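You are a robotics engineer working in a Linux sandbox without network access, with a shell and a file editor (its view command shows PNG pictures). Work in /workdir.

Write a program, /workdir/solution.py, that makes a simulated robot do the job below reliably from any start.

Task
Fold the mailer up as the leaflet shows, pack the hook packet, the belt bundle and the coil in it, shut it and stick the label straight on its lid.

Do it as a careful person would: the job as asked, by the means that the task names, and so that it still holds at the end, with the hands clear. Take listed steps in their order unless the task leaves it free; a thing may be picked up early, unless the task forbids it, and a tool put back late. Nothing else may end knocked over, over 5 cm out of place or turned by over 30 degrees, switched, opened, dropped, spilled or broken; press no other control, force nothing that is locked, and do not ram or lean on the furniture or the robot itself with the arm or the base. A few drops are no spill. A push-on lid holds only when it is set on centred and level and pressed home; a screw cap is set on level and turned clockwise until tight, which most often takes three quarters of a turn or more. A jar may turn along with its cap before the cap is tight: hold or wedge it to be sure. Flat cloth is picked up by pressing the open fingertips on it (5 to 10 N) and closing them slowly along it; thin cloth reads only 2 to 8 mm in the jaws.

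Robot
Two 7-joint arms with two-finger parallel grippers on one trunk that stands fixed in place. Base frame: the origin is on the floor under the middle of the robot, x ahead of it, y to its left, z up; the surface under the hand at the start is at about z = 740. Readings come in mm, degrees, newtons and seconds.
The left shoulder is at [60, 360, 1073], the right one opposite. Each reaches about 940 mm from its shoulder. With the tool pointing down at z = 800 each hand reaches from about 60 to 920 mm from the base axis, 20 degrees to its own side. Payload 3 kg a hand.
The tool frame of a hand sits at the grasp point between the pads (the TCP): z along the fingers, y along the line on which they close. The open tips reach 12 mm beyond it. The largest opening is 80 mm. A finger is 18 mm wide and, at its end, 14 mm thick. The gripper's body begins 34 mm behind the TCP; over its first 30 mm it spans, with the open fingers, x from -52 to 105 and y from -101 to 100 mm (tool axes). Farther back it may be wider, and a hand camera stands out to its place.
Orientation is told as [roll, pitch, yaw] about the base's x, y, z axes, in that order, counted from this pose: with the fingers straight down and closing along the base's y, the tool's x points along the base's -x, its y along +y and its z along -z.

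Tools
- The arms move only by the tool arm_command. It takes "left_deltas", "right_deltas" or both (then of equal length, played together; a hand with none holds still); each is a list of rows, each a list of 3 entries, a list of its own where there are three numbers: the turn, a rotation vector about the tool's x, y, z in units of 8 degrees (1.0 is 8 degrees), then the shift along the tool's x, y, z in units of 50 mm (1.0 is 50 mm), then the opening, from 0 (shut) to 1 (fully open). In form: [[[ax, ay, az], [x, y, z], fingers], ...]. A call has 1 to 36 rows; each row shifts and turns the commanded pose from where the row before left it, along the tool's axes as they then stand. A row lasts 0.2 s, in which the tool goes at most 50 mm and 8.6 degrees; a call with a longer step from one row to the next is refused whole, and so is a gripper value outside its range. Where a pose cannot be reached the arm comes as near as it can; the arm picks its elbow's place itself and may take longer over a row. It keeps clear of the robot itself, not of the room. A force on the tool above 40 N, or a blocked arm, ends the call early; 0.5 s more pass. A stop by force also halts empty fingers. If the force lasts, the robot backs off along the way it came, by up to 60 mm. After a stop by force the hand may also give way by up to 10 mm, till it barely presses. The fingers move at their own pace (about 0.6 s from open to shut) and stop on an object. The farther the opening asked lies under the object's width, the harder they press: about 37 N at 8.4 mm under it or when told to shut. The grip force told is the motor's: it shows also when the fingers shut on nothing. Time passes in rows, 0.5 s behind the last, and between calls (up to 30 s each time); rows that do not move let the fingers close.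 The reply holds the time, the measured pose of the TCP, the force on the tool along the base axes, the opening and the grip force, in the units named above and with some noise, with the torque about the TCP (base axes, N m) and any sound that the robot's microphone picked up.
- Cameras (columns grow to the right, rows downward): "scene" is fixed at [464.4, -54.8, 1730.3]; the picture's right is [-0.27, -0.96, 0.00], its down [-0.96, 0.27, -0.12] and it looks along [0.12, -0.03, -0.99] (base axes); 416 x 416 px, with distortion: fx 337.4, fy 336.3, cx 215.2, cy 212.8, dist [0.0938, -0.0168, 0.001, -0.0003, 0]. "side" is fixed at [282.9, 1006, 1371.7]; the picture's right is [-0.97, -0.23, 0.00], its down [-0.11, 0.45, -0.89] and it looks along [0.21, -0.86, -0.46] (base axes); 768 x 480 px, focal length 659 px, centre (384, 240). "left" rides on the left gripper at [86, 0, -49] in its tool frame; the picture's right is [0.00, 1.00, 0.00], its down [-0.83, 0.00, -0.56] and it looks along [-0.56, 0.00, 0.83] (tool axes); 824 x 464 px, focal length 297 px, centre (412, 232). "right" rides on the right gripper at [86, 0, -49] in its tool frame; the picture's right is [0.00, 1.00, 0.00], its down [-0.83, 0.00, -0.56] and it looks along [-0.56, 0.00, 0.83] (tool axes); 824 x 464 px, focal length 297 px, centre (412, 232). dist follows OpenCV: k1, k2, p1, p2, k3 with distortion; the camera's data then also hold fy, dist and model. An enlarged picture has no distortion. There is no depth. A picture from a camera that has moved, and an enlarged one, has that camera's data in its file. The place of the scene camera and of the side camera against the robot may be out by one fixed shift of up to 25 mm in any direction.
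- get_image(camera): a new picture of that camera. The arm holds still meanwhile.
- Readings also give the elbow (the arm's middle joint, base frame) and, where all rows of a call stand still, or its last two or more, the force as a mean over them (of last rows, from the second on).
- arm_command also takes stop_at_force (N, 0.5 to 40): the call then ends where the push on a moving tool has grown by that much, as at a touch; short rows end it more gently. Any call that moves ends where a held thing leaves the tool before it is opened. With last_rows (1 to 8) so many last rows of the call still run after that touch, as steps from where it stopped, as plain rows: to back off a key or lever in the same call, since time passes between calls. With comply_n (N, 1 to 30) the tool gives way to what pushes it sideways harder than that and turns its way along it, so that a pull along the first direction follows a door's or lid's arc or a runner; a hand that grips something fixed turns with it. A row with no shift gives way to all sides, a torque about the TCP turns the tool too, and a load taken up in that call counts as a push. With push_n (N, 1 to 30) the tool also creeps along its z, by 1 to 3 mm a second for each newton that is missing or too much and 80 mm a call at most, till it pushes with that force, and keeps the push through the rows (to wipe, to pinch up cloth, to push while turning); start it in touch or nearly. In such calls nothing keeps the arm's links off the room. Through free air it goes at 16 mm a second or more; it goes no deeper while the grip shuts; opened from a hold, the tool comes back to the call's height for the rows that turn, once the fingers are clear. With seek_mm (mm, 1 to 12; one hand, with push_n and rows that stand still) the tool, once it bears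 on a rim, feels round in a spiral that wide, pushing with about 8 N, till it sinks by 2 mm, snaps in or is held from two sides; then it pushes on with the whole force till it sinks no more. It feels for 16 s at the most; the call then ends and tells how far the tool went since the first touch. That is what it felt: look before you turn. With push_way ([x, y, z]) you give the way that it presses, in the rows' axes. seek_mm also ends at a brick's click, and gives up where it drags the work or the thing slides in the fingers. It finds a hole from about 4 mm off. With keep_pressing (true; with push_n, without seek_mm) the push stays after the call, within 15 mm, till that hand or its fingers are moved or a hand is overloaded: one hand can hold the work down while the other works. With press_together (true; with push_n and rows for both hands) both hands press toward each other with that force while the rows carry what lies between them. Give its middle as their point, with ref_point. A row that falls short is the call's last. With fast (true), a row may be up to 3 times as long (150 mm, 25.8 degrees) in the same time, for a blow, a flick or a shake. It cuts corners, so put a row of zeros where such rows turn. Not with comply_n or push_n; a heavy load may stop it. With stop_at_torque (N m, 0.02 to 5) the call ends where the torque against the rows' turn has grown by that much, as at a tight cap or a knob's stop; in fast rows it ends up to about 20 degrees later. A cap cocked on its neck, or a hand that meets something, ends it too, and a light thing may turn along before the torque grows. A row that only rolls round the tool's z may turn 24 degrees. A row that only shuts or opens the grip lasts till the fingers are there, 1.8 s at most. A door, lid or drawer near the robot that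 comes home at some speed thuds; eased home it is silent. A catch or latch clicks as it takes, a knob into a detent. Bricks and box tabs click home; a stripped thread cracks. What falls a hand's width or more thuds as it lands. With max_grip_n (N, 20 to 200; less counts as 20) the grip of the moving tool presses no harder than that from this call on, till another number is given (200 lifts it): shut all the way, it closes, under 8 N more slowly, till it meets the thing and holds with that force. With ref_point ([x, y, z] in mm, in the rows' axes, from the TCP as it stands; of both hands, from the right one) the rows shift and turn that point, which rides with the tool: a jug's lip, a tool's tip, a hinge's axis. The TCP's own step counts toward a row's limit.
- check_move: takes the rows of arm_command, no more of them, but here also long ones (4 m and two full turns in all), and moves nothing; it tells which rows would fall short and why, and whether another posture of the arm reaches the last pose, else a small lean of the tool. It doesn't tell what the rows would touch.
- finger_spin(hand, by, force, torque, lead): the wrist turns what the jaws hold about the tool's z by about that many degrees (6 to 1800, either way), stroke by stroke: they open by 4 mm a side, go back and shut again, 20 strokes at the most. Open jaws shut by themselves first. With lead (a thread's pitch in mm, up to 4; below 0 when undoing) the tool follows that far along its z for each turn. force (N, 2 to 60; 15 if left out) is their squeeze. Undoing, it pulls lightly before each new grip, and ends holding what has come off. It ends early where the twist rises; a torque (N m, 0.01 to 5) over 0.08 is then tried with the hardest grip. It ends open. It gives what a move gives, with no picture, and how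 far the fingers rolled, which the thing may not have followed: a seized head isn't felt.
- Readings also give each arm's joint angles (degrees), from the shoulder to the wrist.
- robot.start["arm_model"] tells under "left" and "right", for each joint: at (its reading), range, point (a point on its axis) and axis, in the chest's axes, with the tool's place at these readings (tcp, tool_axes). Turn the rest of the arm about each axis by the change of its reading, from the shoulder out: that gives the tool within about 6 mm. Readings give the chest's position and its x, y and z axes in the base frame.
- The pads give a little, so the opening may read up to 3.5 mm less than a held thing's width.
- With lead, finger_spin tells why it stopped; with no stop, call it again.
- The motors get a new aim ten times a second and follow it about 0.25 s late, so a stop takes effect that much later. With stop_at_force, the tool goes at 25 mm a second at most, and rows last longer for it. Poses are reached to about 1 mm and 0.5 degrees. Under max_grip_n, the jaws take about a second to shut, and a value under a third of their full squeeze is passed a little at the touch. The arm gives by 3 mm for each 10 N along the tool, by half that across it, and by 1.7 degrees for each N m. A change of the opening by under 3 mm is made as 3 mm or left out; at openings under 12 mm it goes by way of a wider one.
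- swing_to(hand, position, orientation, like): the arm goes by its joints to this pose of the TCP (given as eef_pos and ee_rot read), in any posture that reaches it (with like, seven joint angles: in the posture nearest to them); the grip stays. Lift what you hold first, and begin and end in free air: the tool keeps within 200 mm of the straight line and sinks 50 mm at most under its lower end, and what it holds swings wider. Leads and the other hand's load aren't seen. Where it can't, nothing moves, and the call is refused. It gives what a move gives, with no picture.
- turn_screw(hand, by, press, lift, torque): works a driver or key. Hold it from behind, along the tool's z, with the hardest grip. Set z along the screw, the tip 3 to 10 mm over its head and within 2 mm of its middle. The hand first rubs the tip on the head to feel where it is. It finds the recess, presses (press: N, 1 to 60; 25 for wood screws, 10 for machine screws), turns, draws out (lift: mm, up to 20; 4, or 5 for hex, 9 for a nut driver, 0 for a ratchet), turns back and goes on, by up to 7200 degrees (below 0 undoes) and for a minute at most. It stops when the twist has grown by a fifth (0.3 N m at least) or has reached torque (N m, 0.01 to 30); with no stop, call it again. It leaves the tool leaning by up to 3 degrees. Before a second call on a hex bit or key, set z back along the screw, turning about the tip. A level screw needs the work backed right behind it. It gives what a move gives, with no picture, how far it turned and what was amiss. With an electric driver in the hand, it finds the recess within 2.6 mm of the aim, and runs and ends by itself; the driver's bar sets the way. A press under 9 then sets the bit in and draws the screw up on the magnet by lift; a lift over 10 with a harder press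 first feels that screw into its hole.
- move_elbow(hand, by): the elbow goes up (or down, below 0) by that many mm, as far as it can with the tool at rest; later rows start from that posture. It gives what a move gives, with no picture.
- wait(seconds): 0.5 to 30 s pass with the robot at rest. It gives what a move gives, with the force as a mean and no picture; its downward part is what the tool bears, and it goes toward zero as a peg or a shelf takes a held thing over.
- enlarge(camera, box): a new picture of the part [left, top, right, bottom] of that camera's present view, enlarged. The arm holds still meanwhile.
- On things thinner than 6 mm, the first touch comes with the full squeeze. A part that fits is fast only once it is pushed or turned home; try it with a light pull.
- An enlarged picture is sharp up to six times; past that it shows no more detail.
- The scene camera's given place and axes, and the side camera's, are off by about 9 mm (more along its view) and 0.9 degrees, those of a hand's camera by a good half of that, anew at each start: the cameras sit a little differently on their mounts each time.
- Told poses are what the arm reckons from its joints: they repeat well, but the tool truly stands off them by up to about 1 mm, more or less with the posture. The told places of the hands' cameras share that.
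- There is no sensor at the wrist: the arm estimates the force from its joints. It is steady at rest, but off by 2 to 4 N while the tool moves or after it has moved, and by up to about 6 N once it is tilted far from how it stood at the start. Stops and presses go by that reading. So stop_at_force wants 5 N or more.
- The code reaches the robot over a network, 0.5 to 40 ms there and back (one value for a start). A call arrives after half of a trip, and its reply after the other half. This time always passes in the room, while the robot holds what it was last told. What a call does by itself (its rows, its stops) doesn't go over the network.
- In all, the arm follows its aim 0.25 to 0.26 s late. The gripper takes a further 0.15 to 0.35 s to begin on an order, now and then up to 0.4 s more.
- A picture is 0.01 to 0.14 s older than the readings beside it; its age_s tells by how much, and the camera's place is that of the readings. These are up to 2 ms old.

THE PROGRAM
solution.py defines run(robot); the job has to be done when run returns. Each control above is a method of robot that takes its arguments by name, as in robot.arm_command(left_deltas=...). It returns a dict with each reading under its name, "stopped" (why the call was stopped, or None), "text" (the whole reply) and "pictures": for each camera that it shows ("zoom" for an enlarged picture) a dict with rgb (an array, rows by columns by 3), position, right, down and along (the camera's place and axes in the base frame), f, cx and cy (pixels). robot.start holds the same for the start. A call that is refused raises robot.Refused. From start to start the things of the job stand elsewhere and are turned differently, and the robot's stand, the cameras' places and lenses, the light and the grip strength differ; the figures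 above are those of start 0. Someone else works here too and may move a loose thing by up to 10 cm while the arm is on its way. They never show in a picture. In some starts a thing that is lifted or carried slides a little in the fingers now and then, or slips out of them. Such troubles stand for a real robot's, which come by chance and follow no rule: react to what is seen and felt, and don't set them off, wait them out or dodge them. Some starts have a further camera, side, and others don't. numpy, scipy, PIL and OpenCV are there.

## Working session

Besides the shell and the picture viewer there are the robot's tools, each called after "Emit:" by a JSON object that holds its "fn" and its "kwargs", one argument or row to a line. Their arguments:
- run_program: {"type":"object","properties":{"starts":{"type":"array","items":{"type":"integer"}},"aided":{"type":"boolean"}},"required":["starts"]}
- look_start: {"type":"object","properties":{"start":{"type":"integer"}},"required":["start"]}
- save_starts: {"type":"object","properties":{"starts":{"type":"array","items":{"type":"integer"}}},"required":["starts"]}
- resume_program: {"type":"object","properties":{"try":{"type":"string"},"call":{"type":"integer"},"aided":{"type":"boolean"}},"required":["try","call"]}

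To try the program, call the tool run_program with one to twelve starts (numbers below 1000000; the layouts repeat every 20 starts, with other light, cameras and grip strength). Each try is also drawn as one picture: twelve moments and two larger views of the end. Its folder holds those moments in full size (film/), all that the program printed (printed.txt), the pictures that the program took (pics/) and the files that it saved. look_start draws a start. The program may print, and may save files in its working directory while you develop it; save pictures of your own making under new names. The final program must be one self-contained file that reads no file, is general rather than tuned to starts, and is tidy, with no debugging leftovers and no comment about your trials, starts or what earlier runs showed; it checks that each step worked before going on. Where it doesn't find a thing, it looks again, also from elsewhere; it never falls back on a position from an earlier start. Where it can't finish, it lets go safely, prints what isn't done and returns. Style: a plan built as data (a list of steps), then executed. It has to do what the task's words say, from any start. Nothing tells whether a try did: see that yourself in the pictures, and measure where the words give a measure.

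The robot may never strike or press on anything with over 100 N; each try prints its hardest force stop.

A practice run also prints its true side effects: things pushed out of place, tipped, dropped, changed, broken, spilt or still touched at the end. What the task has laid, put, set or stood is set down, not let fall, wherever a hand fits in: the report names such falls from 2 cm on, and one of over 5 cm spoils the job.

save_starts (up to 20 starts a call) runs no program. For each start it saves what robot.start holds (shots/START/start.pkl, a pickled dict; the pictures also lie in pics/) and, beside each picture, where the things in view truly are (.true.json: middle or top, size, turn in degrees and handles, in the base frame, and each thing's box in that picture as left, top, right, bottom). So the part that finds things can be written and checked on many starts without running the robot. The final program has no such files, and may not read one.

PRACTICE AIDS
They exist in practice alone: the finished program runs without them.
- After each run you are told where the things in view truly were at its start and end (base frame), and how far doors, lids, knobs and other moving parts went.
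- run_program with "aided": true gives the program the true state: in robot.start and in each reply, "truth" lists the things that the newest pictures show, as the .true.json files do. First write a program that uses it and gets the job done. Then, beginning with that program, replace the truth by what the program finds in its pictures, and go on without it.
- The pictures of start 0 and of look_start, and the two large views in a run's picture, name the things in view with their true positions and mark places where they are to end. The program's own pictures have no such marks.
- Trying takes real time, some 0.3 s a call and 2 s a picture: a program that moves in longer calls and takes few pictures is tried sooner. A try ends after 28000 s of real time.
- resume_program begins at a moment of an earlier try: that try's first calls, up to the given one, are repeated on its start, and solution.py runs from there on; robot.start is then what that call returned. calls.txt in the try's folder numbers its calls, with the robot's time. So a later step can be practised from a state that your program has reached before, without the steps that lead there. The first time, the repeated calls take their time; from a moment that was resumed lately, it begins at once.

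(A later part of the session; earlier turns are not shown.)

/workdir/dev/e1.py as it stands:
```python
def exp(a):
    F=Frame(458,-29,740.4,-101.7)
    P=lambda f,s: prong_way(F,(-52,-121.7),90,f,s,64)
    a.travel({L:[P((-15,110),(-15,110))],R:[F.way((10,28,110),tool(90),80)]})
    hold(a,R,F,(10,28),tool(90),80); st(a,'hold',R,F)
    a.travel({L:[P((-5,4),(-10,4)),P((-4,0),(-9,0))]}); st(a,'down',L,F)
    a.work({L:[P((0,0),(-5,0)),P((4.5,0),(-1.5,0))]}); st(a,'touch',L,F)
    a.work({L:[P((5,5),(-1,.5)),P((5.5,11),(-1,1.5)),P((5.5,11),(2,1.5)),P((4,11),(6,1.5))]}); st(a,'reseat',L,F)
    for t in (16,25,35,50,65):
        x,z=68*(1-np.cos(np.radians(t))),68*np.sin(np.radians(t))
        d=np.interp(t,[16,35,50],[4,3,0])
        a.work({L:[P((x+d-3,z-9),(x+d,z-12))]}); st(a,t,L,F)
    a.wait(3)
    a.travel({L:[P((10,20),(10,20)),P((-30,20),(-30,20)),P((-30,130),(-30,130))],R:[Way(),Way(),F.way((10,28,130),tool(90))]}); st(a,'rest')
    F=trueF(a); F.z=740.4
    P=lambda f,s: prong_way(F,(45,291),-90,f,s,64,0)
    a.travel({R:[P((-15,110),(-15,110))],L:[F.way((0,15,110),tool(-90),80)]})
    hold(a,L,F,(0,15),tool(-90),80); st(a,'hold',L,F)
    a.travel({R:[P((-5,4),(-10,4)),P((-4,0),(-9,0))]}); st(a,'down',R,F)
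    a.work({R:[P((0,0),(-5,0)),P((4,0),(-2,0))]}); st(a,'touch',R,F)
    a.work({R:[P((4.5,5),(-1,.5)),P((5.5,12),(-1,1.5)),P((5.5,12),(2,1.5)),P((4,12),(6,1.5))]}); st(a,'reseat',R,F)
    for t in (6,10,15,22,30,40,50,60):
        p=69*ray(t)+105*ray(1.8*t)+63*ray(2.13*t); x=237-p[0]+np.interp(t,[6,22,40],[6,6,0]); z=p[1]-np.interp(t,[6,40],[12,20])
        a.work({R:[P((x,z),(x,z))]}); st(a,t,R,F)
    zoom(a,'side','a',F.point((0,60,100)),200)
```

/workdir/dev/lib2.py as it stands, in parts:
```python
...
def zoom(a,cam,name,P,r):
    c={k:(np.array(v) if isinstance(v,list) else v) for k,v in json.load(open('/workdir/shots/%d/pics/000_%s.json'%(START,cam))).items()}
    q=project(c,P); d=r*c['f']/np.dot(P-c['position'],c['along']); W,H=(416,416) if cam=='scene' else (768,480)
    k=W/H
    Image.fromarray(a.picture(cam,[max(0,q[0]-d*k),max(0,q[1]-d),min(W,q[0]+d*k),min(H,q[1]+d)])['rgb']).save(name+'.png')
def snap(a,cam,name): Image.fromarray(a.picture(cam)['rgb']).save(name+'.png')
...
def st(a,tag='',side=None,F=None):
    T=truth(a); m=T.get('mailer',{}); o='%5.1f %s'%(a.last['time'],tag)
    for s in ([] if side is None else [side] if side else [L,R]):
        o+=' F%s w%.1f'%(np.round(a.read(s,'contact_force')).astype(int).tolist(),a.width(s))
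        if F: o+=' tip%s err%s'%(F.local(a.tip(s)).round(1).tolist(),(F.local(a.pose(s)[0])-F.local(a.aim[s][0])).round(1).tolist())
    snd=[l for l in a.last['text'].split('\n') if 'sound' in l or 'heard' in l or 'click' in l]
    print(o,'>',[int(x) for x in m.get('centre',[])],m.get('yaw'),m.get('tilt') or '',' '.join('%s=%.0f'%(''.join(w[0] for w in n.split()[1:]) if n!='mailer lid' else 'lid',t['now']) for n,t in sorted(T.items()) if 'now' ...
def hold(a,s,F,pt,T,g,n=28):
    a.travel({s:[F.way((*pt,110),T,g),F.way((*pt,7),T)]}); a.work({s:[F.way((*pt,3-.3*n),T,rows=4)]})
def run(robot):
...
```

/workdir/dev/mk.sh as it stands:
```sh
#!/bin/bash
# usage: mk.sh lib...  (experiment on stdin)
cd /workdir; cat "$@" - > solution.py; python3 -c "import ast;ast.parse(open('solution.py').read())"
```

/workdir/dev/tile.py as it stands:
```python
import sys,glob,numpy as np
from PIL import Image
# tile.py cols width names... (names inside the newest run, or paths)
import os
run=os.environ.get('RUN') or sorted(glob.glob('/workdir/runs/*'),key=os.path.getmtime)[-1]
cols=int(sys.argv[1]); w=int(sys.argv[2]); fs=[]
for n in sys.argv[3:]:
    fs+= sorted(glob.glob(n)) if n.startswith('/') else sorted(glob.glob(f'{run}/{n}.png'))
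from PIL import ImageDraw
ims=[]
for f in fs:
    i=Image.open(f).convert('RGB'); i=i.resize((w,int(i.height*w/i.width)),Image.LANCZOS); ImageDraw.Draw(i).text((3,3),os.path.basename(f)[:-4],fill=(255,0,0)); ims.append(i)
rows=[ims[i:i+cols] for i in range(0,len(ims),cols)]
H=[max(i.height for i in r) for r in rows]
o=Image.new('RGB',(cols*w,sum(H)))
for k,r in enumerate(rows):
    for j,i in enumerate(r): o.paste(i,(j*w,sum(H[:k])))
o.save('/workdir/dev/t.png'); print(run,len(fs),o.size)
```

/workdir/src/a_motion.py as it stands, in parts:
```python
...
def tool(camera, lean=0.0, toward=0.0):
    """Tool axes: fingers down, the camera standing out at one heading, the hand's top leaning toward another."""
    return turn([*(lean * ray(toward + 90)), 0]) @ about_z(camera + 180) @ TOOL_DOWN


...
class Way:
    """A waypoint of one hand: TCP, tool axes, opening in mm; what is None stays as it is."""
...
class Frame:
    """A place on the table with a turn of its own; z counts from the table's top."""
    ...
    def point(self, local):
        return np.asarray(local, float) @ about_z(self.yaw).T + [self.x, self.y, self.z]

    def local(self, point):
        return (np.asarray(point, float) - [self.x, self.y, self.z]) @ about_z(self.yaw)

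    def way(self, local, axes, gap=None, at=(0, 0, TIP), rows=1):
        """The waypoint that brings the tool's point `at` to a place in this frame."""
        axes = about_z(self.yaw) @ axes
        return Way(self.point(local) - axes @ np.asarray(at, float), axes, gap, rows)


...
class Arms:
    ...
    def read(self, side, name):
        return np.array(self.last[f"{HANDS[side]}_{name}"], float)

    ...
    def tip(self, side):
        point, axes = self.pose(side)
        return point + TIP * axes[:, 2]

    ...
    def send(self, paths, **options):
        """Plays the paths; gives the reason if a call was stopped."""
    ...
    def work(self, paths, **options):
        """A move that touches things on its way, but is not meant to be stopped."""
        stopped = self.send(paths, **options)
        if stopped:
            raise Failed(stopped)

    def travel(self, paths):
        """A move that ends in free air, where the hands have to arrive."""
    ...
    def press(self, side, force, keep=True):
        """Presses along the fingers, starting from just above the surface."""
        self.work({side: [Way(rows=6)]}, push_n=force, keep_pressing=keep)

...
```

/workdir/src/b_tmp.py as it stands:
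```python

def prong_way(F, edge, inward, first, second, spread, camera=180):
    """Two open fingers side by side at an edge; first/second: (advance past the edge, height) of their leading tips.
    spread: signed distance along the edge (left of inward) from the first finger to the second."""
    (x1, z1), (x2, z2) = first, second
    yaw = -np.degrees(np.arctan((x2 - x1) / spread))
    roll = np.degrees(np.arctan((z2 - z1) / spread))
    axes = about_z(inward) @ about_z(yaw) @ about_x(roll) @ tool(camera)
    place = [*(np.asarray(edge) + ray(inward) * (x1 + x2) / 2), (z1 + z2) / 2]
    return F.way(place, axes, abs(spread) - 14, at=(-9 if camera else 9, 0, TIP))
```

Emit:
{"fn": "run_program", "kwargs": {
  "starts": [0],
  "aided": true
}}

```text
start 0: the program ran to its end; ended at 13 s after 6 calls; force stops 1, the hardest at 40 N; side effects: sample box is still touched; picture: runs/026_start0/film.png
truly, at the start (base frame, mm): mailer middle [458.0, -29.0, 741.0], turned -102.0 degrees; hook packet middle [670.0, 162.0, 748.0], turned -180.0 degrees; mailer inside top [462.0, -30.0, 743.0], turned -102.0 degrees; belt bundle middle [433.0, 276.0, 748.0], turned 98.0 degrees; coil middle [629.0, 254.0, 748.0], turned -105.0 degrees; label middle [618.0, -351.0, 815.0], turned -90.0 degrees; mailer left inner wall middle [501.0, 179.0, 741.0], turned to 0.0 degrees (shut 90.0, open 0.0); mailer right back ear middle [518.0, -168.0, 741.0], turned to 0.0 degrees (shut 90.0, open 0.0); mailer right wall top middle [422.0, -202.0, 741.0], turned to 0.0 degrees (shut 90.0, open 0.0); mailer right outer wall middle [430.0, -164.0, 741.0], turned to -0.0 degrees (shut 90.0, open 0.0); mailer left wall top middle [494.0, 143.0, 741.0], turned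 to 0.0 degrees (shut 90.0, open 0.0); mailer right inner wall middle [414.0, -238.0, 741.0], turned to 0.0 degrees (shut 90.0, open 0.0); mailer right lid wing middle [605.0, -180.0, 741.0], turned to 0.0 degrees (shut 90.0, open 0.0); mailer left outer wall middle [486.0, 106.0, 741.0], turned to -0.0 degrees (shut 90.0, open 0.0); mailer right front ear middle [347.0, -133.0, 741.0], turned to -0.0 degrees (shut 90.0, open 0.0); mailer left front ear middle [398.0, 110.0, 741.0], turned to -0.0 degrees (shut 90.0, open 0.0)
truly, at the end (base frame, mm): mailer middle [462.0, -29.0, 741.0], turned -102.0 degrees; hook packet middle [670.0, 162.0, 748.0], turned -180.0 degrees; mailer inside top [466.0, -30.0, 743.0], turned -102.0 degrees; belt bundle middle [433.0, 276.0, 748.0], turned 98.0 degrees; coil middle [629.0, 254.0, 748.0], turned -105.0 degrees; label middle [618.0, -351.0, 815.0], turned -90.0 degrees; mailer back wall middle [549.0, -48.0, 742.0], turned to 0.0 degrees (shut 90.0, open 0.0); mailer front wall middle [376.0, -11.0, 742.0], turned to 0.9 degrees (shut 90.0, open 0.0); mailer left front ear middle [402.0, 110.0, 742.0], turned to 0.0 degrees (shut 90.0, open 0.0); mailer right back ear middle [522.0, -169.0, 742.0], turned to 0.0 degrees (shut 90.0, open 0.0); mailer right outer wall middle [434.0, -165.0, 742.0], turned to 0.0 degrees (shut 90.0, open 0.0); mailer left back ear middle [573.0, 74.0, 742.0], turned to 0.0 degrees (shut 90.0, open 0.0); mailer left outer wall middle [491.0, 106.0, 742.0], turned to 0.0 degrees (shut 90.0, open 0.0); mailer lid middle [634.0, -66.0, 742.0], turned to -0.0 degrees (shut 90.0, open 0.0); mailer right front ear middle [351.0, -133.0, 742.0], turned to 0.0 degrees (shut 90.0, open 0.0); mailer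 right wall top middle [426.0, -202.0, 742.0], turned to -0.0 degrees (shut 90.0, open 0.0)
truly, parts that move: mailer left inner wall turns from 90 (shut) to 0 (open) degrees: 0 at the start, 0 to 0 on the way, 0 at the end; mailer right back ear turns from 90 (shut) to 0 (open) degrees: 0 at the start, 0 to 0 on the way, 0 at the end; mailer right wall top turns from 90 (shut) to 0 (open) degrees: 0 at the start, 0 to 0 on the way, -0 at the end; mailer right outer wall turns from 90 (shut) to 0 (open) degrees: -0 at the start, -0 to -0 on the way, 0 at the end; mailer left wall top turns from 90 (shut) to 0 (open) degrees: 0 at the start, 0 to 0 on the way, 0 at the end; mailer right inner wall turns from 90 (shut) to 0 (open) degrees: 0 at the start, 0 to 0 on the way, 0 at the end; mailer right lid wing turns from 90 (shut) to 0 (open) degrees: 0 at the start, 0 to 0 on the way, 0 at the end; mailer left outer wall turns from 90 (shut) to 0 (open) degrees: -0 at the start, -0 to -0 on the way, 0 at the end
  9.2 hold F[-3, 0, 18] w79.8 tip[9.1, 28.0, 2.2] err[-0.9, -0.1, 7.6] > [458, -29, 741] -102.0  
 11.0 down F[0, 0, 0] w49.9 tip[-51.5, -137.3, 0.3] err[-0.2, -0.1, 0.3] > [458, -29, 741] -102.0  
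 11.9 touch F[-6, 3, 0] w49.9 tip[-50.7, -131.6, 0.2] err[0.5, -2.4, 0.2] > [460, -30, 741] -102.0  
FAILED stopped in row 2 (right hand): the force on the tool passed its limit at 40 N (the readings are from after the stop); the commanded pose is now the measured one
```

```bash
cd /workdir; ls runs/026_start0/film; python3 dev/tile.py 2 700 'film/*1[12]*' 'film/*end*'
```

```text
00_0s.png
01_0s.png
02_6s.png
03_6s.png
04_6s.png
05_6s.png
06_11s.png
07_11s.png
08_11s.png
09_11s.png
10_13s.png
11_13s.png
/workdir/runs/026_start0 5 (1400, 1311)
```

View /workdir/runs/026_start0/film.png

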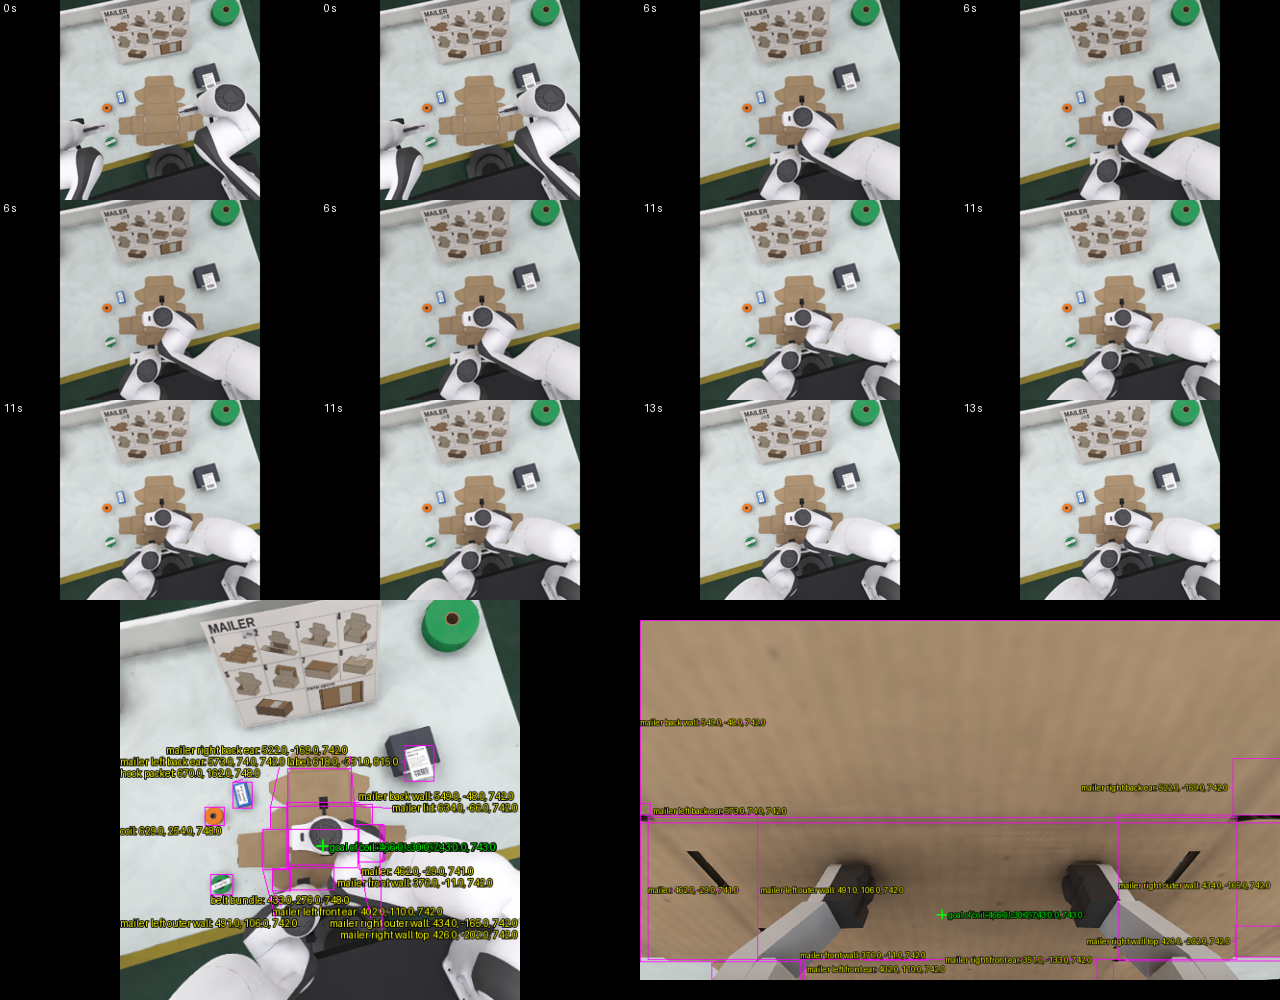

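```bash
cd /workdir; python3 - <<'E'
s=open('dev/lib2.py').read()
s=s.replace("a.work({s:[F.way((*pt,3-.3*n),T,rows=4)]})","a.work({s:[F.way((*pt,-3),T,rows=3)]}); a.press(s,n)")
open('dev/lib2.py','w').write(s)
x=open('dev/e1.py').read()
x=x.replace("(-52,-121.7),90,f,s,64","(-62,-121.7),90,f,s,54").replace("(10,28","(72,10").replace("(5.5,11)","(5.5,10)").replace("(4,11)","(4,10)")
x=x.replace("(45,291),-90,f,s,64,0","(40,291),-90,f,s,54,0").replace("(0,15","(-50,5")
open('dev/e1.py','w').write(x)
E
dev/mk.sh src/a_motion.py src/b_tmp.py dev/lib2.py < dev/e1.py
```

```text
(no output)
```

Emit:
{"fn": "run_program", "kwargs": {
  "starts": [0],
  "aided": true
}}

```text
start 0: the program ran to its end; ended at 13 s after 6 calls; force stops 1, the hardest at 40 N; side effects: sample box is still touched; sample box right side is still touched; picture: runs/027_start0/film.png
truly, at the start (base frame, mm): mailer middle [458.0, -29.0, 741.0], turned -102.0 degrees; hook packet middle [670.0, 162.0, 748.0], turned -180.0 degrees; mailer inside top [462.0, -30.0, 743.0], turned -102.0 degrees; belt bundle middle [433.0, 276.0, 748.0], turned 98.0 degrees; coil middle [629.0, 254.0, 748.0], turned -105.0 degrees; label middle [618.0, -351.0, 815.0], turned -90.0 degrees; mailer left inner wall middle [501.0, 179.0, 741.0], turned to 0.0 degrees (shut 90.0, open 0.0); mailer right back ear middle [518.0, -168.0, 741.0], turned to 0.0 degrees (shut 90.0, open 0.0); mailer right wall top middle [422.0, -202.0, 741.0], turned to 0.0 degrees (shut 90.0, open 0.0); mailer right outer wall middle [430.0, -164.0, 741.0], turned to -0.0 degrees (shut 90.0, open 0.0); mailer left wall top middle [494.0, 143.0, 741.0], turned to 0.0 degrees (shut 90.0, open 0.0);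 mailer right inner wall middle [414.0, -238.0, 741.0], turned to 0.0 degrees (shut 90.0, open 0.0); mailer right lid wing middle [605.0, -180.0, 741.0], turned to 0.0 degrees (shut 90.0, open 0.0); mailer left outer wall middle [486.0, 106.0, 741.0], turned to -0.0 degrees (shut 90.0, open 0.0); mailer right front ear middle [347.0, -133.0, 741.0], turned to -0.0 degrees (shut 90.0, open 0.0); mailer left front ear middle [398.0, 110.0, 741.0], turned to -0.0 degrees (shut 90.0, open 0.0)
truly, at the end (base frame, mm): mailer middle [460.0, -30.0, 742.0], turned -102.0 degrees; hook packet middle [670.0, 162.0, 748.0], turned -180.0 degrees; mailer inside top [464.0, -31.0, 743.0], turned -102.0 degrees; belt bundle middle [433.0, 276.0, 748.0], turned 98.0 degrees; coil middle [629.0, 254.0, 748.0], turned -105.0 degrees; label middle [618.0, -351.0, 815.0], turned -90.0 degrees; mailer right outer wall middle [431.0, -165.0, 741.0], turned to -0.0 degrees (shut 90.0, open 0.0); mailer front wall middle [374.0, -11.0, 742.0], turned to 0.0 degrees (shut 90.0, open 0.0); mailer left front ear middle [401.0, 110.0, 742.0], turned to 0.0 degrees (shut 90.0, open 0.0); mailer right back ear middle [519.0, -169.0, 742.0], turned to 0.0 degrees (shut 90.0, open 0.0); mailer right wall top middle [423.0, -202.0, 742.0], turned to 0.1 degrees (shut 90.0, open 0.0); mailer back wall middle [547.0, -49.0, 742.0], turned to 0.0 degrees (shut 90.0, open 0.0); mailer right front ear middle [349.0, -133.0, 742.0], turned to 0.0 degrees (shut 90.0, open 0.0); mailer right inner wall middle [415.0, -238.0, 742.0], turned to -0.0 degrees (shut 90.0, open 0.0); mailer left outer wall middle [489.0, 105.0, 742.0], turned to 0.0 degrees (shut 90.0, open 0.0); mailer right lid wing middle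 [606.0, -182.0, 742.0], turned to 0.0 degrees (shut 90.0, open 0.0)
truly, parts that move: mailer left inner wall turns from 90 (shut) to 0 (open) degrees: 0 at the start, 0 to 0 on the way, 0 at the end; mailer right back ear turns from 90 (shut) to 0 (open) degrees: 0 at the start, 0 to 0 on the way, 0 at the end; mailer right wall top turns from 90 (shut) to 0 (open) degrees: 0 at the start, 0 to 0.1 on the way, 0.1 at the end; mailer right outer wall turns from 90 (shut) to 0 (open) degrees: -0 at the start, -0 to -0 on the way, -0 at the end; mailer left wall top turns from 90 (shut) to 0 (open) degrees: 0 at the start, 0 to 0 on the way, 0 at the end; mailer right inner wall turns from 90 (shut) to 0 (open) degrees: 0 at the start, 0 to 0 on the way, -0 at the end; mailer right lid wing turns from 90 (shut) to 0 (open) degrees: 0 at the start, 0 to 0 on the way, 0 at the end; mailer left outer wall turns from 90 (shut) to 0 (open) degrees: -0 at the start, -0 to -0 on the way, 0 at the end
 10.6 hold F[-7, -5, 29] w80.0 tip[72.1, 9.8, 2.1] err[0.0, 0.0, 0.0] > [458, -29, 741] -102.0  
 12.3 down F[0, 0, 0] w40.0 tip[-61.8, -137.4, 0.2] err[-0.7, -0.2, 0.2] > [458, -29, 741] -102.0  
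FAILED stopped in row 2 (right hand): the force on the tool passed its limit at 40 N (the readings are from after the stop); the commanded pose is now the measured one
```

```bash
cd /workdir; python3 dev/tile.py 2 500 'film/0[5689]*' >/dev/null; dev/mk.sh src/a_motion.py src/b_tmp.py dev/lib2.py <<'E'
def exp(a):
    F=Frame(458,-29,740.4,-101.7)
    def s2(tag): print(tag,[(a.read(s,'contact_force').round().tolist(),a.read(s,'elbow').round().tolist(),a.read(s,'joint angles').round().tolist()) for s in (R,L)],F.local(a.tip(R)).round(1),end=''); st(a)
    P=lambda f,s: prong_way(F,(-62,-121.7),90,f,s,54)
    a.travel({L:[P((-15,110),(-15,110))],R:[F.way((72,10,110),tool(90),80)]}); s2('up')
    hold(a,R,F,(72,10),tool(90),80,20); s2('hold')
    a.travel({L:[P((-5,4),(-10,4)),P((-4,0),(-9,0))]}); s2('down')
    for x in (-2,0,2,4.5):
        a.work({L:[P((x,0),(x-5,0))]}); s2(x)
    for f,s in [((5,5),(-1,.5)),((5.5,10),(-1,1.5)),((5.5,10),(2,1.5)),((4,10),(6,1.5))]:
        a.work({L:[P(f,s)]}); s2(f)
E
```

```text
(no output)
```

Emit:
{"fn": "run_program", "kwargs": {
  "starts": [0],
  "aided": true
}}

```text
start 0: the program ran to its end; ended at 16 s after 9 calls; force stops 1, the hardest at 40 N; side effects: sample box is still touched; sample box right side is still touched; picture: runs/028_start0/film.png
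truly, at the start (base frame, mm): mailer middle [458.0, -29.0, 741.0], turned -102.0 degrees; hook packet middle [670.0, 162.0, 748.0], turned -180.0 degrees; mailer inside top [462.0, -30.0, 743.0], turned -102.0 degrees; belt bundle middle [433.0, 276.0, 748.0], turned 98.0 degrees; coil middle [629.0, 254.0, 748.0], turned -105.0 degrees; label middle [618.0, -351.0, 815.0], turned -90.0 degrees; mailer left inner wall middle [501.0, 179.0, 741.0], turned to 0.0 degrees (shut 90.0, open 0.0); mailer right back ear middle [518.0, -168.0, 741.0], turned to 0.0 degrees (shut 90.0, open 0.0); mailer right wall top middle [422.0, -202.0, 741.0], turned to 0.0 degrees (shut 90.0, open 0.0); mailer right outer wall middle [430.0, -164.0, 741.0], turned to -0.0 degrees (shut 90.0, open 0.0); mailer left wall top middle [494.0, 143.0, 741.0], turned to 0.0 degrees (shut 90.0, open 0.0); mailer right inner wall middle [414.0, -238.0, 741.0], turned to 0.0 degrees (shut 90.0, open 0.0); mailer right lid wing middle [605.0, -180.0, 741.0], turned to 0.0 degrees (shut 90.0, open 0.0); mailer left outer wall middle [486.0, 106.0, 741.0], turned to -0.0 degrees (shut 90.0, open 0.0); mailer right front ear middle [347.0, -133.0, 741.0], turned to -0.0 degrees (shut 90.0, open 0.0); mailer left front ear middle [398.0, 110.0, 741.0], turned to -0.0 degrees (shut 90.0, open 0.0)
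truly, at the end (base frame, mm): mailer middle [461.0, -30.0, 741.0], turned -102.0 degrees; hook packet middle [670.0, 162.0, 748.0], turned -180.0 degrees; mailer inside top [465.0, -31.0, 743.0], turned -102.0 degrees; belt bundle middle [433.0, 276.0, 748.0], turned 98.0 degrees; coil middle [629.0, 254.0, 748.0], turned -105.0 degrees; label middle [618.0, -351.0, 815.0], turned -90.0 degrees; mailer right outer wall middle [431.0, -165.0, 741.0], turned to 0.0 degrees (shut 90.0, open 0.0); mailer front wall middle [375.0, -11.0, 741.0], turned to 0.0 degrees (shut 90.0, open 0.0); mailer left front ear middle [402.0, 110.0, 742.0], turned to 0.0 degrees (shut 90.0, open 0.0); mailer right back ear middle [519.0, -169.0, 742.0], turned to 0.0 degrees (shut 90.0, open 0.0); mailer right wall top middle [423.0, -202.0, 741.0], turned to 0.0 degrees (shut 90.0, open 0.0); mailer back wall middle [547.0, -49.0, 741.0], turned to -0.0 degrees (shut 90.0, open 0.0); mailer right front ear middle [349.0, -132.0, 742.0], turned to 0.0 degrees (shut 90.0, open 0.0); mailer right inner wall middle [415.0, -238.0, 742.0], turned to -0.0 degrees (shut 90.0, open 0.0); mailer left outer wall middle [490.0, 105.0, 741.0], turned to 0.0 degrees (shut 90.0, open 0.0); mailer right lid wing middle [607.0, -182.0, 742.0], turned to 0.0 degrees (shut 90.0, open 0.0)
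truly, parts that move: mailer left inner wall turns from 90 (shut) to 0 (open) degrees: 0 at the start, 0 to 0 on the way, 0 at the end; mailer right back ear turns from 90 (shut) to 0 (open) degrees: 0 at the start, 0 to 0 on the way, 0 at the end; mailer right wall top turns from 90 (shut) to 0 (open) degrees: 0 at the start, 0 to 0 on the way, 0 at the end; mailer right outer wall turns from 90 (shut) to 0 (open) degrees: -0 at the start, -0 to -0 on the way, 0 at the end; mailer left wall top turns from 90 (shut) to 0 (open) degrees: 0 at the start, 0 to 0 on the way, 0 at the end; mailer right inner wall turns from 90 (shut) to 0 (open) degrees: 0 at the start, 0 to 0 on the way, -0 at the end; mailer right lid wing turns from 90 (shut) to 0 (open) degrees: 0 at the start, 0 to 0 on the way, 0 at the end; mailer left outer wall turns from 90 (shut) to 0 (open) degrees: -0 at the start, -0 to -0 on the way, 0 at the end
up [([1.0, 0.0, 0.0], [176.0, -297.0, 1372.0], [22.0, 9.0, 11.0, 143.0, -4.0, 28.0, -132.0]), ([0.0, 0.0, -1.0], [118.0, 298.0, 1388.0], [23.0, 0.0, 25.0, 156.0, -1.0, 24.0, 37.0])] [ 71.6  10.1 110.9]  5.9  > [458, -29, 741] -102.0  
hold [([-5.0, -1.0, 20.0], [254.0, -261.0, 1316.0], [25.0, 27.0, 6.0, 140.0, -12.0, 13.0, -126.0]), ([0.0, -0.0, -1.0], [117.0, 298.0, 1389.0], [23.0, 0.0, 25.0, 156.0, -1.0, 24.0, 37.0])] [71.7  9.8  2.2] 10.5  > [458, -29, 741] -102.0  
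down [([-5.0, -2.0, 20.0], [254.0, -261.0, 1316.0], [25.0, 27.0, 6.0, 140.0, -12.0, 13.0, -126.0]), ([-0.0, 0.0, 1.0], [219.0, 238.0, 1331.0], [34.0, 23.0, 8.0, 150.0, -26.0, 8.0, 60.0])] [71.7  9.9  2.2] 12.2  > [458, -29, 741] -102.0  
-2 [([-4.0, -1.0, 20.0], [254.0, -261.0, 1316.0], [25.0, 27.0, 6.0, 140.0, -12.0, 13.0, -126.0]), ([0.0, -0.0, -1.0], [220.0, 238.0, 1330.0], [34.0, 23.0, 8.0, 150.0, -26.0, 8.0, 60.0])] [71.7  9.9  2.2] 12.9  > [458, -29, 741] -102.0  
0 [([-4.0, -1.0, 20.0], [254.0, -261.0, 1316.0], [25.0, 27.0, 6.0, 140.0, -12.0, 13.0, -126.0]), ([-2.0, 0.0, -0.0], [220.0, 238.0, 1330.0], [34.0, 24.0, 8.0, 150.0, -26.0, 8.0, 60.0])] [71.6  9.9  2.2] 13.7  > [458, -29, 741] -102.0  
2 [([-2.0, 0.0, 19.0], [254.0, -260.0, 1316.0], [25.0, 27.0, 6.0, 140.0, -12.0, 13.0, -126.0]), ([-4.0, 2.0, 0.0], [223.0, 241.0, 1330.0], [33.0, 24.0, 9.0, 150.0, -25.0, 8.0, 59.0])] [71.1 10.5  2.3] 14.6  > [459, -29, 741] -102.0  
FAILED stopped in row 1 (right hand): the force on the tool passed its limit at 40 N (the readings are from after the stop); the commanded pose is now the measured one
```

```bash
cd /workdir; dev/mk.sh src/a_motion.py src/b_tmp.py dev/lib2.py <<'E'
def exp(a):
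    F=Frame(458,-29,740.4,-101.7)
    snap(a,'side','a'); zoom(a,'scene','b',F.point((0,-60,220)),200)
    for i in range(4):
        print(a.send({L:[Way(a.aim[L][0]+F.point((0,1,0))-F.point((0,0,0)))]}))
        print([(a.read(s,'contact_force').round().tolist(),a.read(s,'wrist_torque').tolist(),a.read(s,'elbow').round().tolist()) for s in (R,L)])
    print(a.last['text'][-600:])
E
```

```text
(no output)
```

Emit:
{"fn": "resume_program", "kwargs": {
  "try": "runs/028_start0",
  "call": 8,
  "aided": true
}}

```text
start 0: the program ran to its end; ended at 18 s after 6 calls; force stops 0; side effects: sample box is still touched; sample box front is still touched; sample box right side is still touched; picture: runs/029_start0/film.png
truly, at the start (base frame, mm): mailer middle [458.0, -29.0, 741.0], turned -102.0 degrees; hook packet middle [670.0, 162.0, 748.0], turned -180.0 degrees; mailer inside top [462.0, -30.0, 743.0], turned -102.0 degrees; belt bundle middle [433.0, 276.0, 748.0], turned 98.0 degrees; coil middle [629.0, 254.0, 748.0], turned -105.0 degrees; label middle [618.0, -351.0, 815.0], turned -90.0 degrees; mailer left inner wall middle [501.0, 179.0, 741.0], turned to 0.0 degrees (shut 90.0, open 0.0); mailer right back ear middle [518.0, -168.0, 741.0], turned to 0.0 degrees (shut 90.0, open 0.0); mailer right wall top middle [422.0, -202.0, 741.0], turned to 0.0 degrees (shut 90.0, open 0.0); mailer right outer wall middle [430.0, -164.0, 741.0], turned to -0.0 degrees (shut 90.0, open 0.0); mailer left wall top middle [494.0, 143.0, 741.0], turned to 0.0 degrees (shut 90.0, open 0.0); mailer right inner wall middle [414.0, -238.0, 741.0], turned to 0.0 degrees (shut 90.0, open 0.0); mailer right lid wing middle [605.0, -180.0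, 741.0], turned to 0.0 degrees (shut 90.0, open 0.0); mailer left outer wall middle [486.0, 106.0, 741.0], turned to -0.0 degrees (shut 90.0, open 0.0); mailer right front ear middle [347.0, -133.0, 741.0], turned to -0.0 degrees (shut 90.0, open 0.0); mailer left front ear middle [398.0, 110.0, 741.0], turned to -0.0 degrees (shut 90.0, open 0.0)
truly, at the end (base frame, mm): mailer middle [460.0, -29.0, 741.0], turned -102.0 degrees; hook packet middle [670.0, 162.0, 748.0], turned -180.0 degrees; mailer inside top [464.0, -30.0, 743.0], turned -102.0 degrees; belt bundle middle [433.0, 276.0, 748.0], turned 98.0 degrees; coil middle [629.0, 254.0, 748.0], turned -105.0 degrees; label middle [618.0, -351.0, 815.0], turned -90.0 degrees; mailer right outer wall middle [431.0, -164.0, 741.0], turned to 0.0 degrees (shut 90.0, open 0.0); mailer front wall middle [374.0, -11.0, 741.0], turned to 0.0 degrees (shut 90.0, open 0.0); mailer left front ear middle [402.0, 110.0, 742.0], turned to 0.0 degrees (shut 90.0, open 0.0); mailer right back ear middle [519.0, -169.0, 742.0], turned to 0.0 degrees (shut 90.0, open 0.0); mailer right wall top middle [423.0, -201.0, 741.0], turned to 0.0 degrees (shut 90.0, open 0.0); mailer back wall middle [547.0, -48.0, 741.0], turned to 0.0 degrees (shut 90.0, open 0.0); mailer right front ear middle [349.0, -132.0, 742.0], turned to 0.0 degrees (shut 90.0, open 0.0); mailer right inner wall middle [415.0, -238.0, 742.0], turned to -0.0 degrees (shut 90.0, open 0.0); mailer left outer wall middle [490.0, 105.0, 741.0], turned to 0.0 degrees (shut 90.0, open 0.0); mailer right lid wing middle [606.0, -182.0, 742.0], turned to 0.0 degrees (shut 90.0, open 0.0)
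truly, parts that move: mailer left inner wall turns from 90 (shut) to 0 (open) degrees: 0 at the start, 0 to 0 on the way, 0 at the end; mailer right back ear turns from 90 (shut) to 0 (open) degrees: 0 at the start, 0 to 0 on the way, 0 at the end; mailer right wall top turns from 90 (shut) to 0 (open) degrees: 0 at the start, 0 to 0 on the way, 0 at the end; mailer right outer wall turns from 90 (shut) to 0 (open) degrees: -0 at the start, -0 to -0 on the way, 0 at the end; mailer left wall top turns from 90 (shut) to 0 (open) degrees: 0 at the start, 0 to 0 on the way, 0 at the end; mailer right inner wall turns from 90 (shut) to 0 (open) degrees: 0 at the start, 0 to 0 on the way, -0 at the end; mailer right lid wing turns from 90 (shut) to 0 (open) degrees: 0 at the start, 0 to 0 on the way, 0 at the end; mailer left outer wall turns from 90 (shut) to 0 (open) degrees: -0 at the start, -0 to -0 on the way, 0 at the end
None
[([-2.0, -0.0, 20.0], [-0.46, -0.03, -0.03], [254.0, -260.0, 1316.0]), ([-6.0, 3.0, 1.0], [-0.2, 0.02, -0.34], [223.0, 241.0, 1330.0])]
None
[([-2.0, -0.0, 20.0], [-0.47, -0.03, -0.04], [254.0, -260.0, 1316.0]), ([-6.0, 3.0, 2.0], [-0.22, 0.01, -0.34], [223.0, 241.0, 1330.0])]
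None
[([-1.0, -0.0, 19.0], [-0.39, 0.09, -0.1], [254.0, -260.0, 1316.0]), ([-7.0, 4.0, 2.0], [-0.18, 0.01, -0.41], [224.0, 241.0, 1329.0])]
None
[([0.0, -0.0, 20.0], [-0.36, 0.13, -0.17], [254.0, -260.0, 1316.0]), ([-8.0, 6.0, 3.0], [-0.17, -0.03, -0.45], [224.0, 241.0, 1329.0])]
eft_joint angles: [32.1, 23.8, 9.3, 149.2, -24.9, 8.2, 58.4]
left_elbow: [224.2, 241.0, 1328.8]
right_eef_pos: [454.7, -101.2, 754.6]
right_ee_rot: [-0.1, 0.1, 167.8]
right_contact_force: [0.3, -0.5, 19.5]
right_still pressing with: 20
right_wrist_torque: [-0.36, 0.13, -0.17]
right_width: 80.0
right_gripper_force: 0.1
right_joint angles: [24.9, 27.3, 6.1, 139.7, -12.2, 13.2, -125.6]
right_elbow: [254.0, -260.1, 1315.9]
left joints allow a turn about the tool's z of: [300.0, -120.0]
chest position: [-0.4, 0.2, 1073.0]
chest axes: [[1.0, 0.0, 0.0005], [0.0, 1.0, -0.0001], [-0.0005, 0.0001, 1.0]]
```

```bash
cd /workdir; python3 dev/tile.py 2 700 a b
```

```text
/workdir/runs/029_start0 2 (1400, 700)
```

View /workdir/dev/t.png

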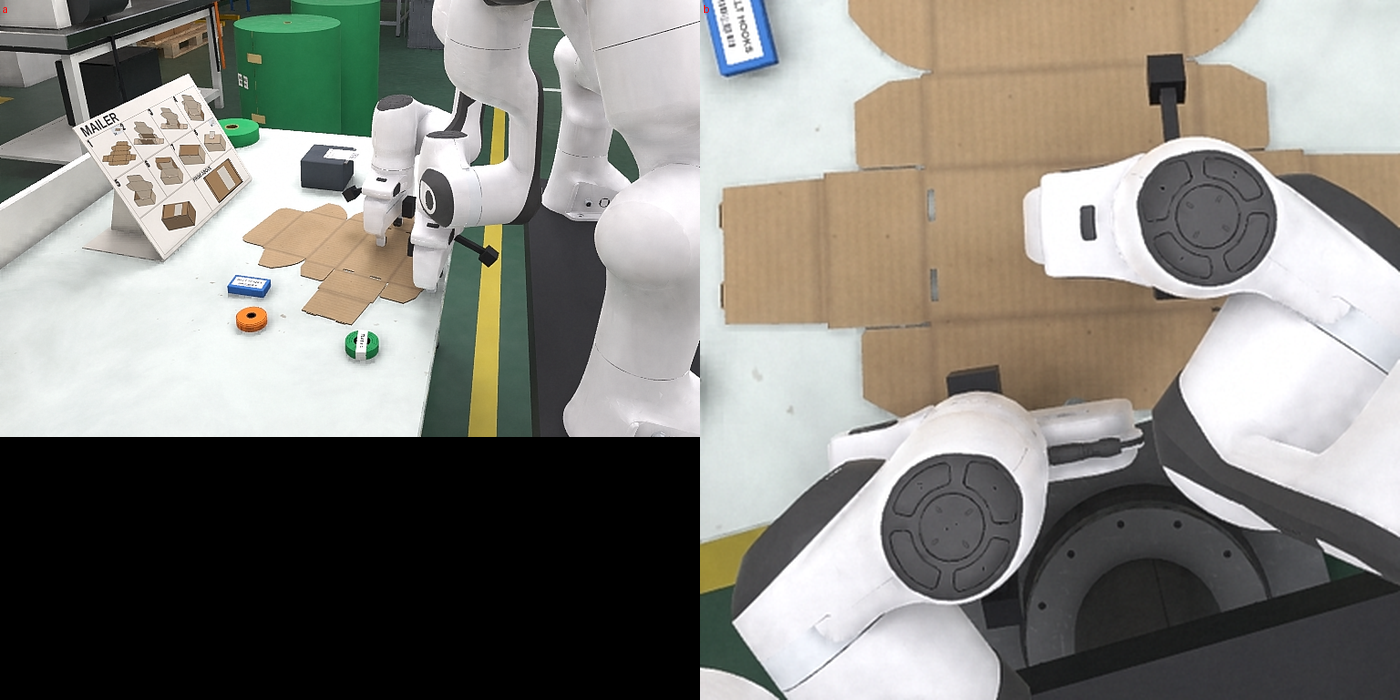

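```bash
cd /workdir; dev/mk.sh src/a_motion.py src/b_tmp.py dev/lib2.py <<'E'
def exp(a):
    F=Frame(458,-29,740.4,-101.7)
    P=lambda f,s: prong_way(F,(-62,-121.7),90,f,s,54)
    a.aim[L]=(P((2,0),(-3,0)).point,P((2,0),(-3,0)).axes)
    print(a.send({L:[P((4.5,0),(-.5,0))]}))
    print(a.last['text'])
E
```

```text
(no output)
```

Emit:
{"fn": "resume_program", "kwargs": {
  "try": "runs/028_start0",
  "call": 8
}}

```text
start 0: the program ran to its end; ended at 15 s after 1 calls; force stops 0; side effects: sample box is still touched; sample box front is still touched; sample box right side is still touched; picture: runs/030_start0/film.png
truly, at the start (base frame, mm): mailer middle [458.0, -29.0, 741.0], turned -102.0 degrees; hook packet middle [670.0, 162.0, 748.0], turned -180.0 degrees; mailer inside top [462.0, -30.0, 743.0], turned -102.0 degrees; belt bundle middle [433.0, 276.0, 748.0], turned 98.0 degrees; coil middle [629.0, 254.0, 748.0], turned -105.0 degrees; label middle [618.0, -351.0, 815.0], turned -90.0 degrees; mailer left inner wall middle [501.0, 179.0, 741.0], turned to 0.0 degrees (shut 90.0, open 0.0); mailer right back ear middle [518.0, -168.0, 741.0], turned to 0.0 degrees (shut 90.0, open 0.0); mailer right wall top middle [422.0, -202.0, 741.0], turned to 0.0 degrees (shut 90.0, open 0.0); mailer right outer wall middle [430.0, -164.0, 741.0], turned to -0.0 degrees (shut 90.0, open 0.0); mailer left wall top middle [494.0, 143.0, 741.0], turned to 0.0 degrees (shut 90.0, open 0.0); mailer right inner wall middle [414.0, -238.0, 741.0], turned to 0.0 degrees (shut 90.0, open 0.0); mailer right lid wing middle [605.0, -180.0, 741.0], turned to 0.0 degrees (shut 90.0, open 0.0); mailer left outer wall middle [486.0, 106.0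, 741.0], turned to -0.0 degrees (shut 90.0, open 0.0); mailer right front ear middle [347.0, -133.0, 741.0], turned to -0.0 degrees (shut 90.0, open 0.0); mailer left front ear middle [398.0, 110.0, 741.0], turned to -0.0 degrees (shut 90.0, open 0.0)
truly, at the end (base frame, mm): mailer middle [460.0, -29.0, 741.0], turned -102.0 degrees; hook packet middle [670.0, 162.0, 748.0], turned -180.0 degrees; mailer inside top [464.0, -30.0, 743.0], turned -102.0 degrees; belt bundle middle [433.0, 276.0, 748.0], turned 98.0 degrees; coil middle [629.0, 254.0, 748.0], turned -105.0 degrees; label middle [618.0, -351.0, 815.0], turned -90.0 degrees; mailer right outer wall middle [431.0, -164.0, 741.0], turned to 0.0 degrees (shut 90.0, open 0.0); mailer front wall middle [374.0, -11.0, 741.0], turned to 0.0 degrees (shut 90.0, open 0.0); mailer left front ear middle [401.0, 110.0, 742.0], turned to 0.0 degrees (shut 90.0, open 0.0); mailer right back ear middle [519.0, -169.0, 742.0], turned to 0.0 degrees (shut 90.0, open 0.0); mailer right wall top middle [423.0, -201.0, 741.0], turned to 0.0 degrees (shut 90.0, open 0.0); mailer back wall middle [546.0, -48.0, 741.0], turned to 0.0 degrees (shut 90.0, open 0.0); mailer right front ear middle [348.0, -132.0, 742.0], turned to 0.0 degrees (shut 90.0, open 0.0); mailer right inner wall middle [415.0, -238.0, 742.0], turned to -0.0 degrees (shut 90.0, open 0.0); mailer left outer wall middle [489.0, 106.0, 742.0], turned to 0.0 degrees (shut 90.0, open 0.0); mailer right lid wing middle [606.0, -181.0, 742.0], turned to 0.0 degrees (shut 90.0, open 0.0)
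truly, parts that move: mailer left inner wall turns from 90 (shut) to 0 (open) degrees: 0 at the start, 0 to 0 on the way, 0 at the end; mailer right back ear turns from 90 (shut) to 0 (open) degrees: 0 at the start, 0 to 0 on the way, 0 at the end; mailer right wall top turns from 90 (shut) to 0 (open) degrees: 0 at the start, 0 to 0 on the way, 0 at the end; mailer right outer wall turns from 90 (shut) to 0 (open) degrees: -0 at the start, -0 to -0 on the way, 0 at the end; mailer left wall top turns from 90 (shut) to 0 (open) degrees: 0 at the start, 0 to 0 on the way, 0 at the end; mailer right inner wall turns from 90 (shut) to 0 (open) degrees: 0 at the start, 0 to 0 on the way, -0 at the end; mailer right lid wing turns from 90 (shut) to 0 (open) degrees: 0 at the start, 0 to 0 on the way, 0 at the end; mailer left outer wall turns from 90 (shut) to 0 (open) degrees: -0 at the start, -0 to -0 on the way, 0 at the end
None
time: 15.3
left_eef_pos: [341.7, 58.5, 752.6]
left_ee_rot: [-0.1, 0.3, -6.8]
left_contact_force: [-6.0, 3.9, 2.2]
left_wrist_torque: [-0.34, 0.03, -0.33]
left_width: 39.6
left_gripper_force: 0.1
left_joint angles: [32.3, 23.7, 9.1, 149.4, -25.0, 8.1, 58.6]
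left_elbow: [224.0, 241.1, 1329.1]
right_eef_pos: [454.5, -101.1, 754.7]
right_ee_rot: [-0.1, 0.1, 167.8]
right_contact_force: [-1.9, 0.1, 19.1]
right_still pressing with: 20
right_wrist_torque: [-0.4, -0.08, 0.04]
right_width: 80.0
right_gripper_force: 0.1
right_joint angles: [24.9, 27.3, 6.1, 139.8, -12.2, 13.2, -125.6]
right_elbow: [254.0, -260.1, 1315.9]
left joints allow a turn about the tool's z of: [300.0, -120.0]
chest position: [-0.4, 0.2, 1073.0]
chest axes: [[1.0, 0.0, 0.0005], [0.0, 1.0, -0.0001], [-0.0005, 0.0001, 1.0]]
```

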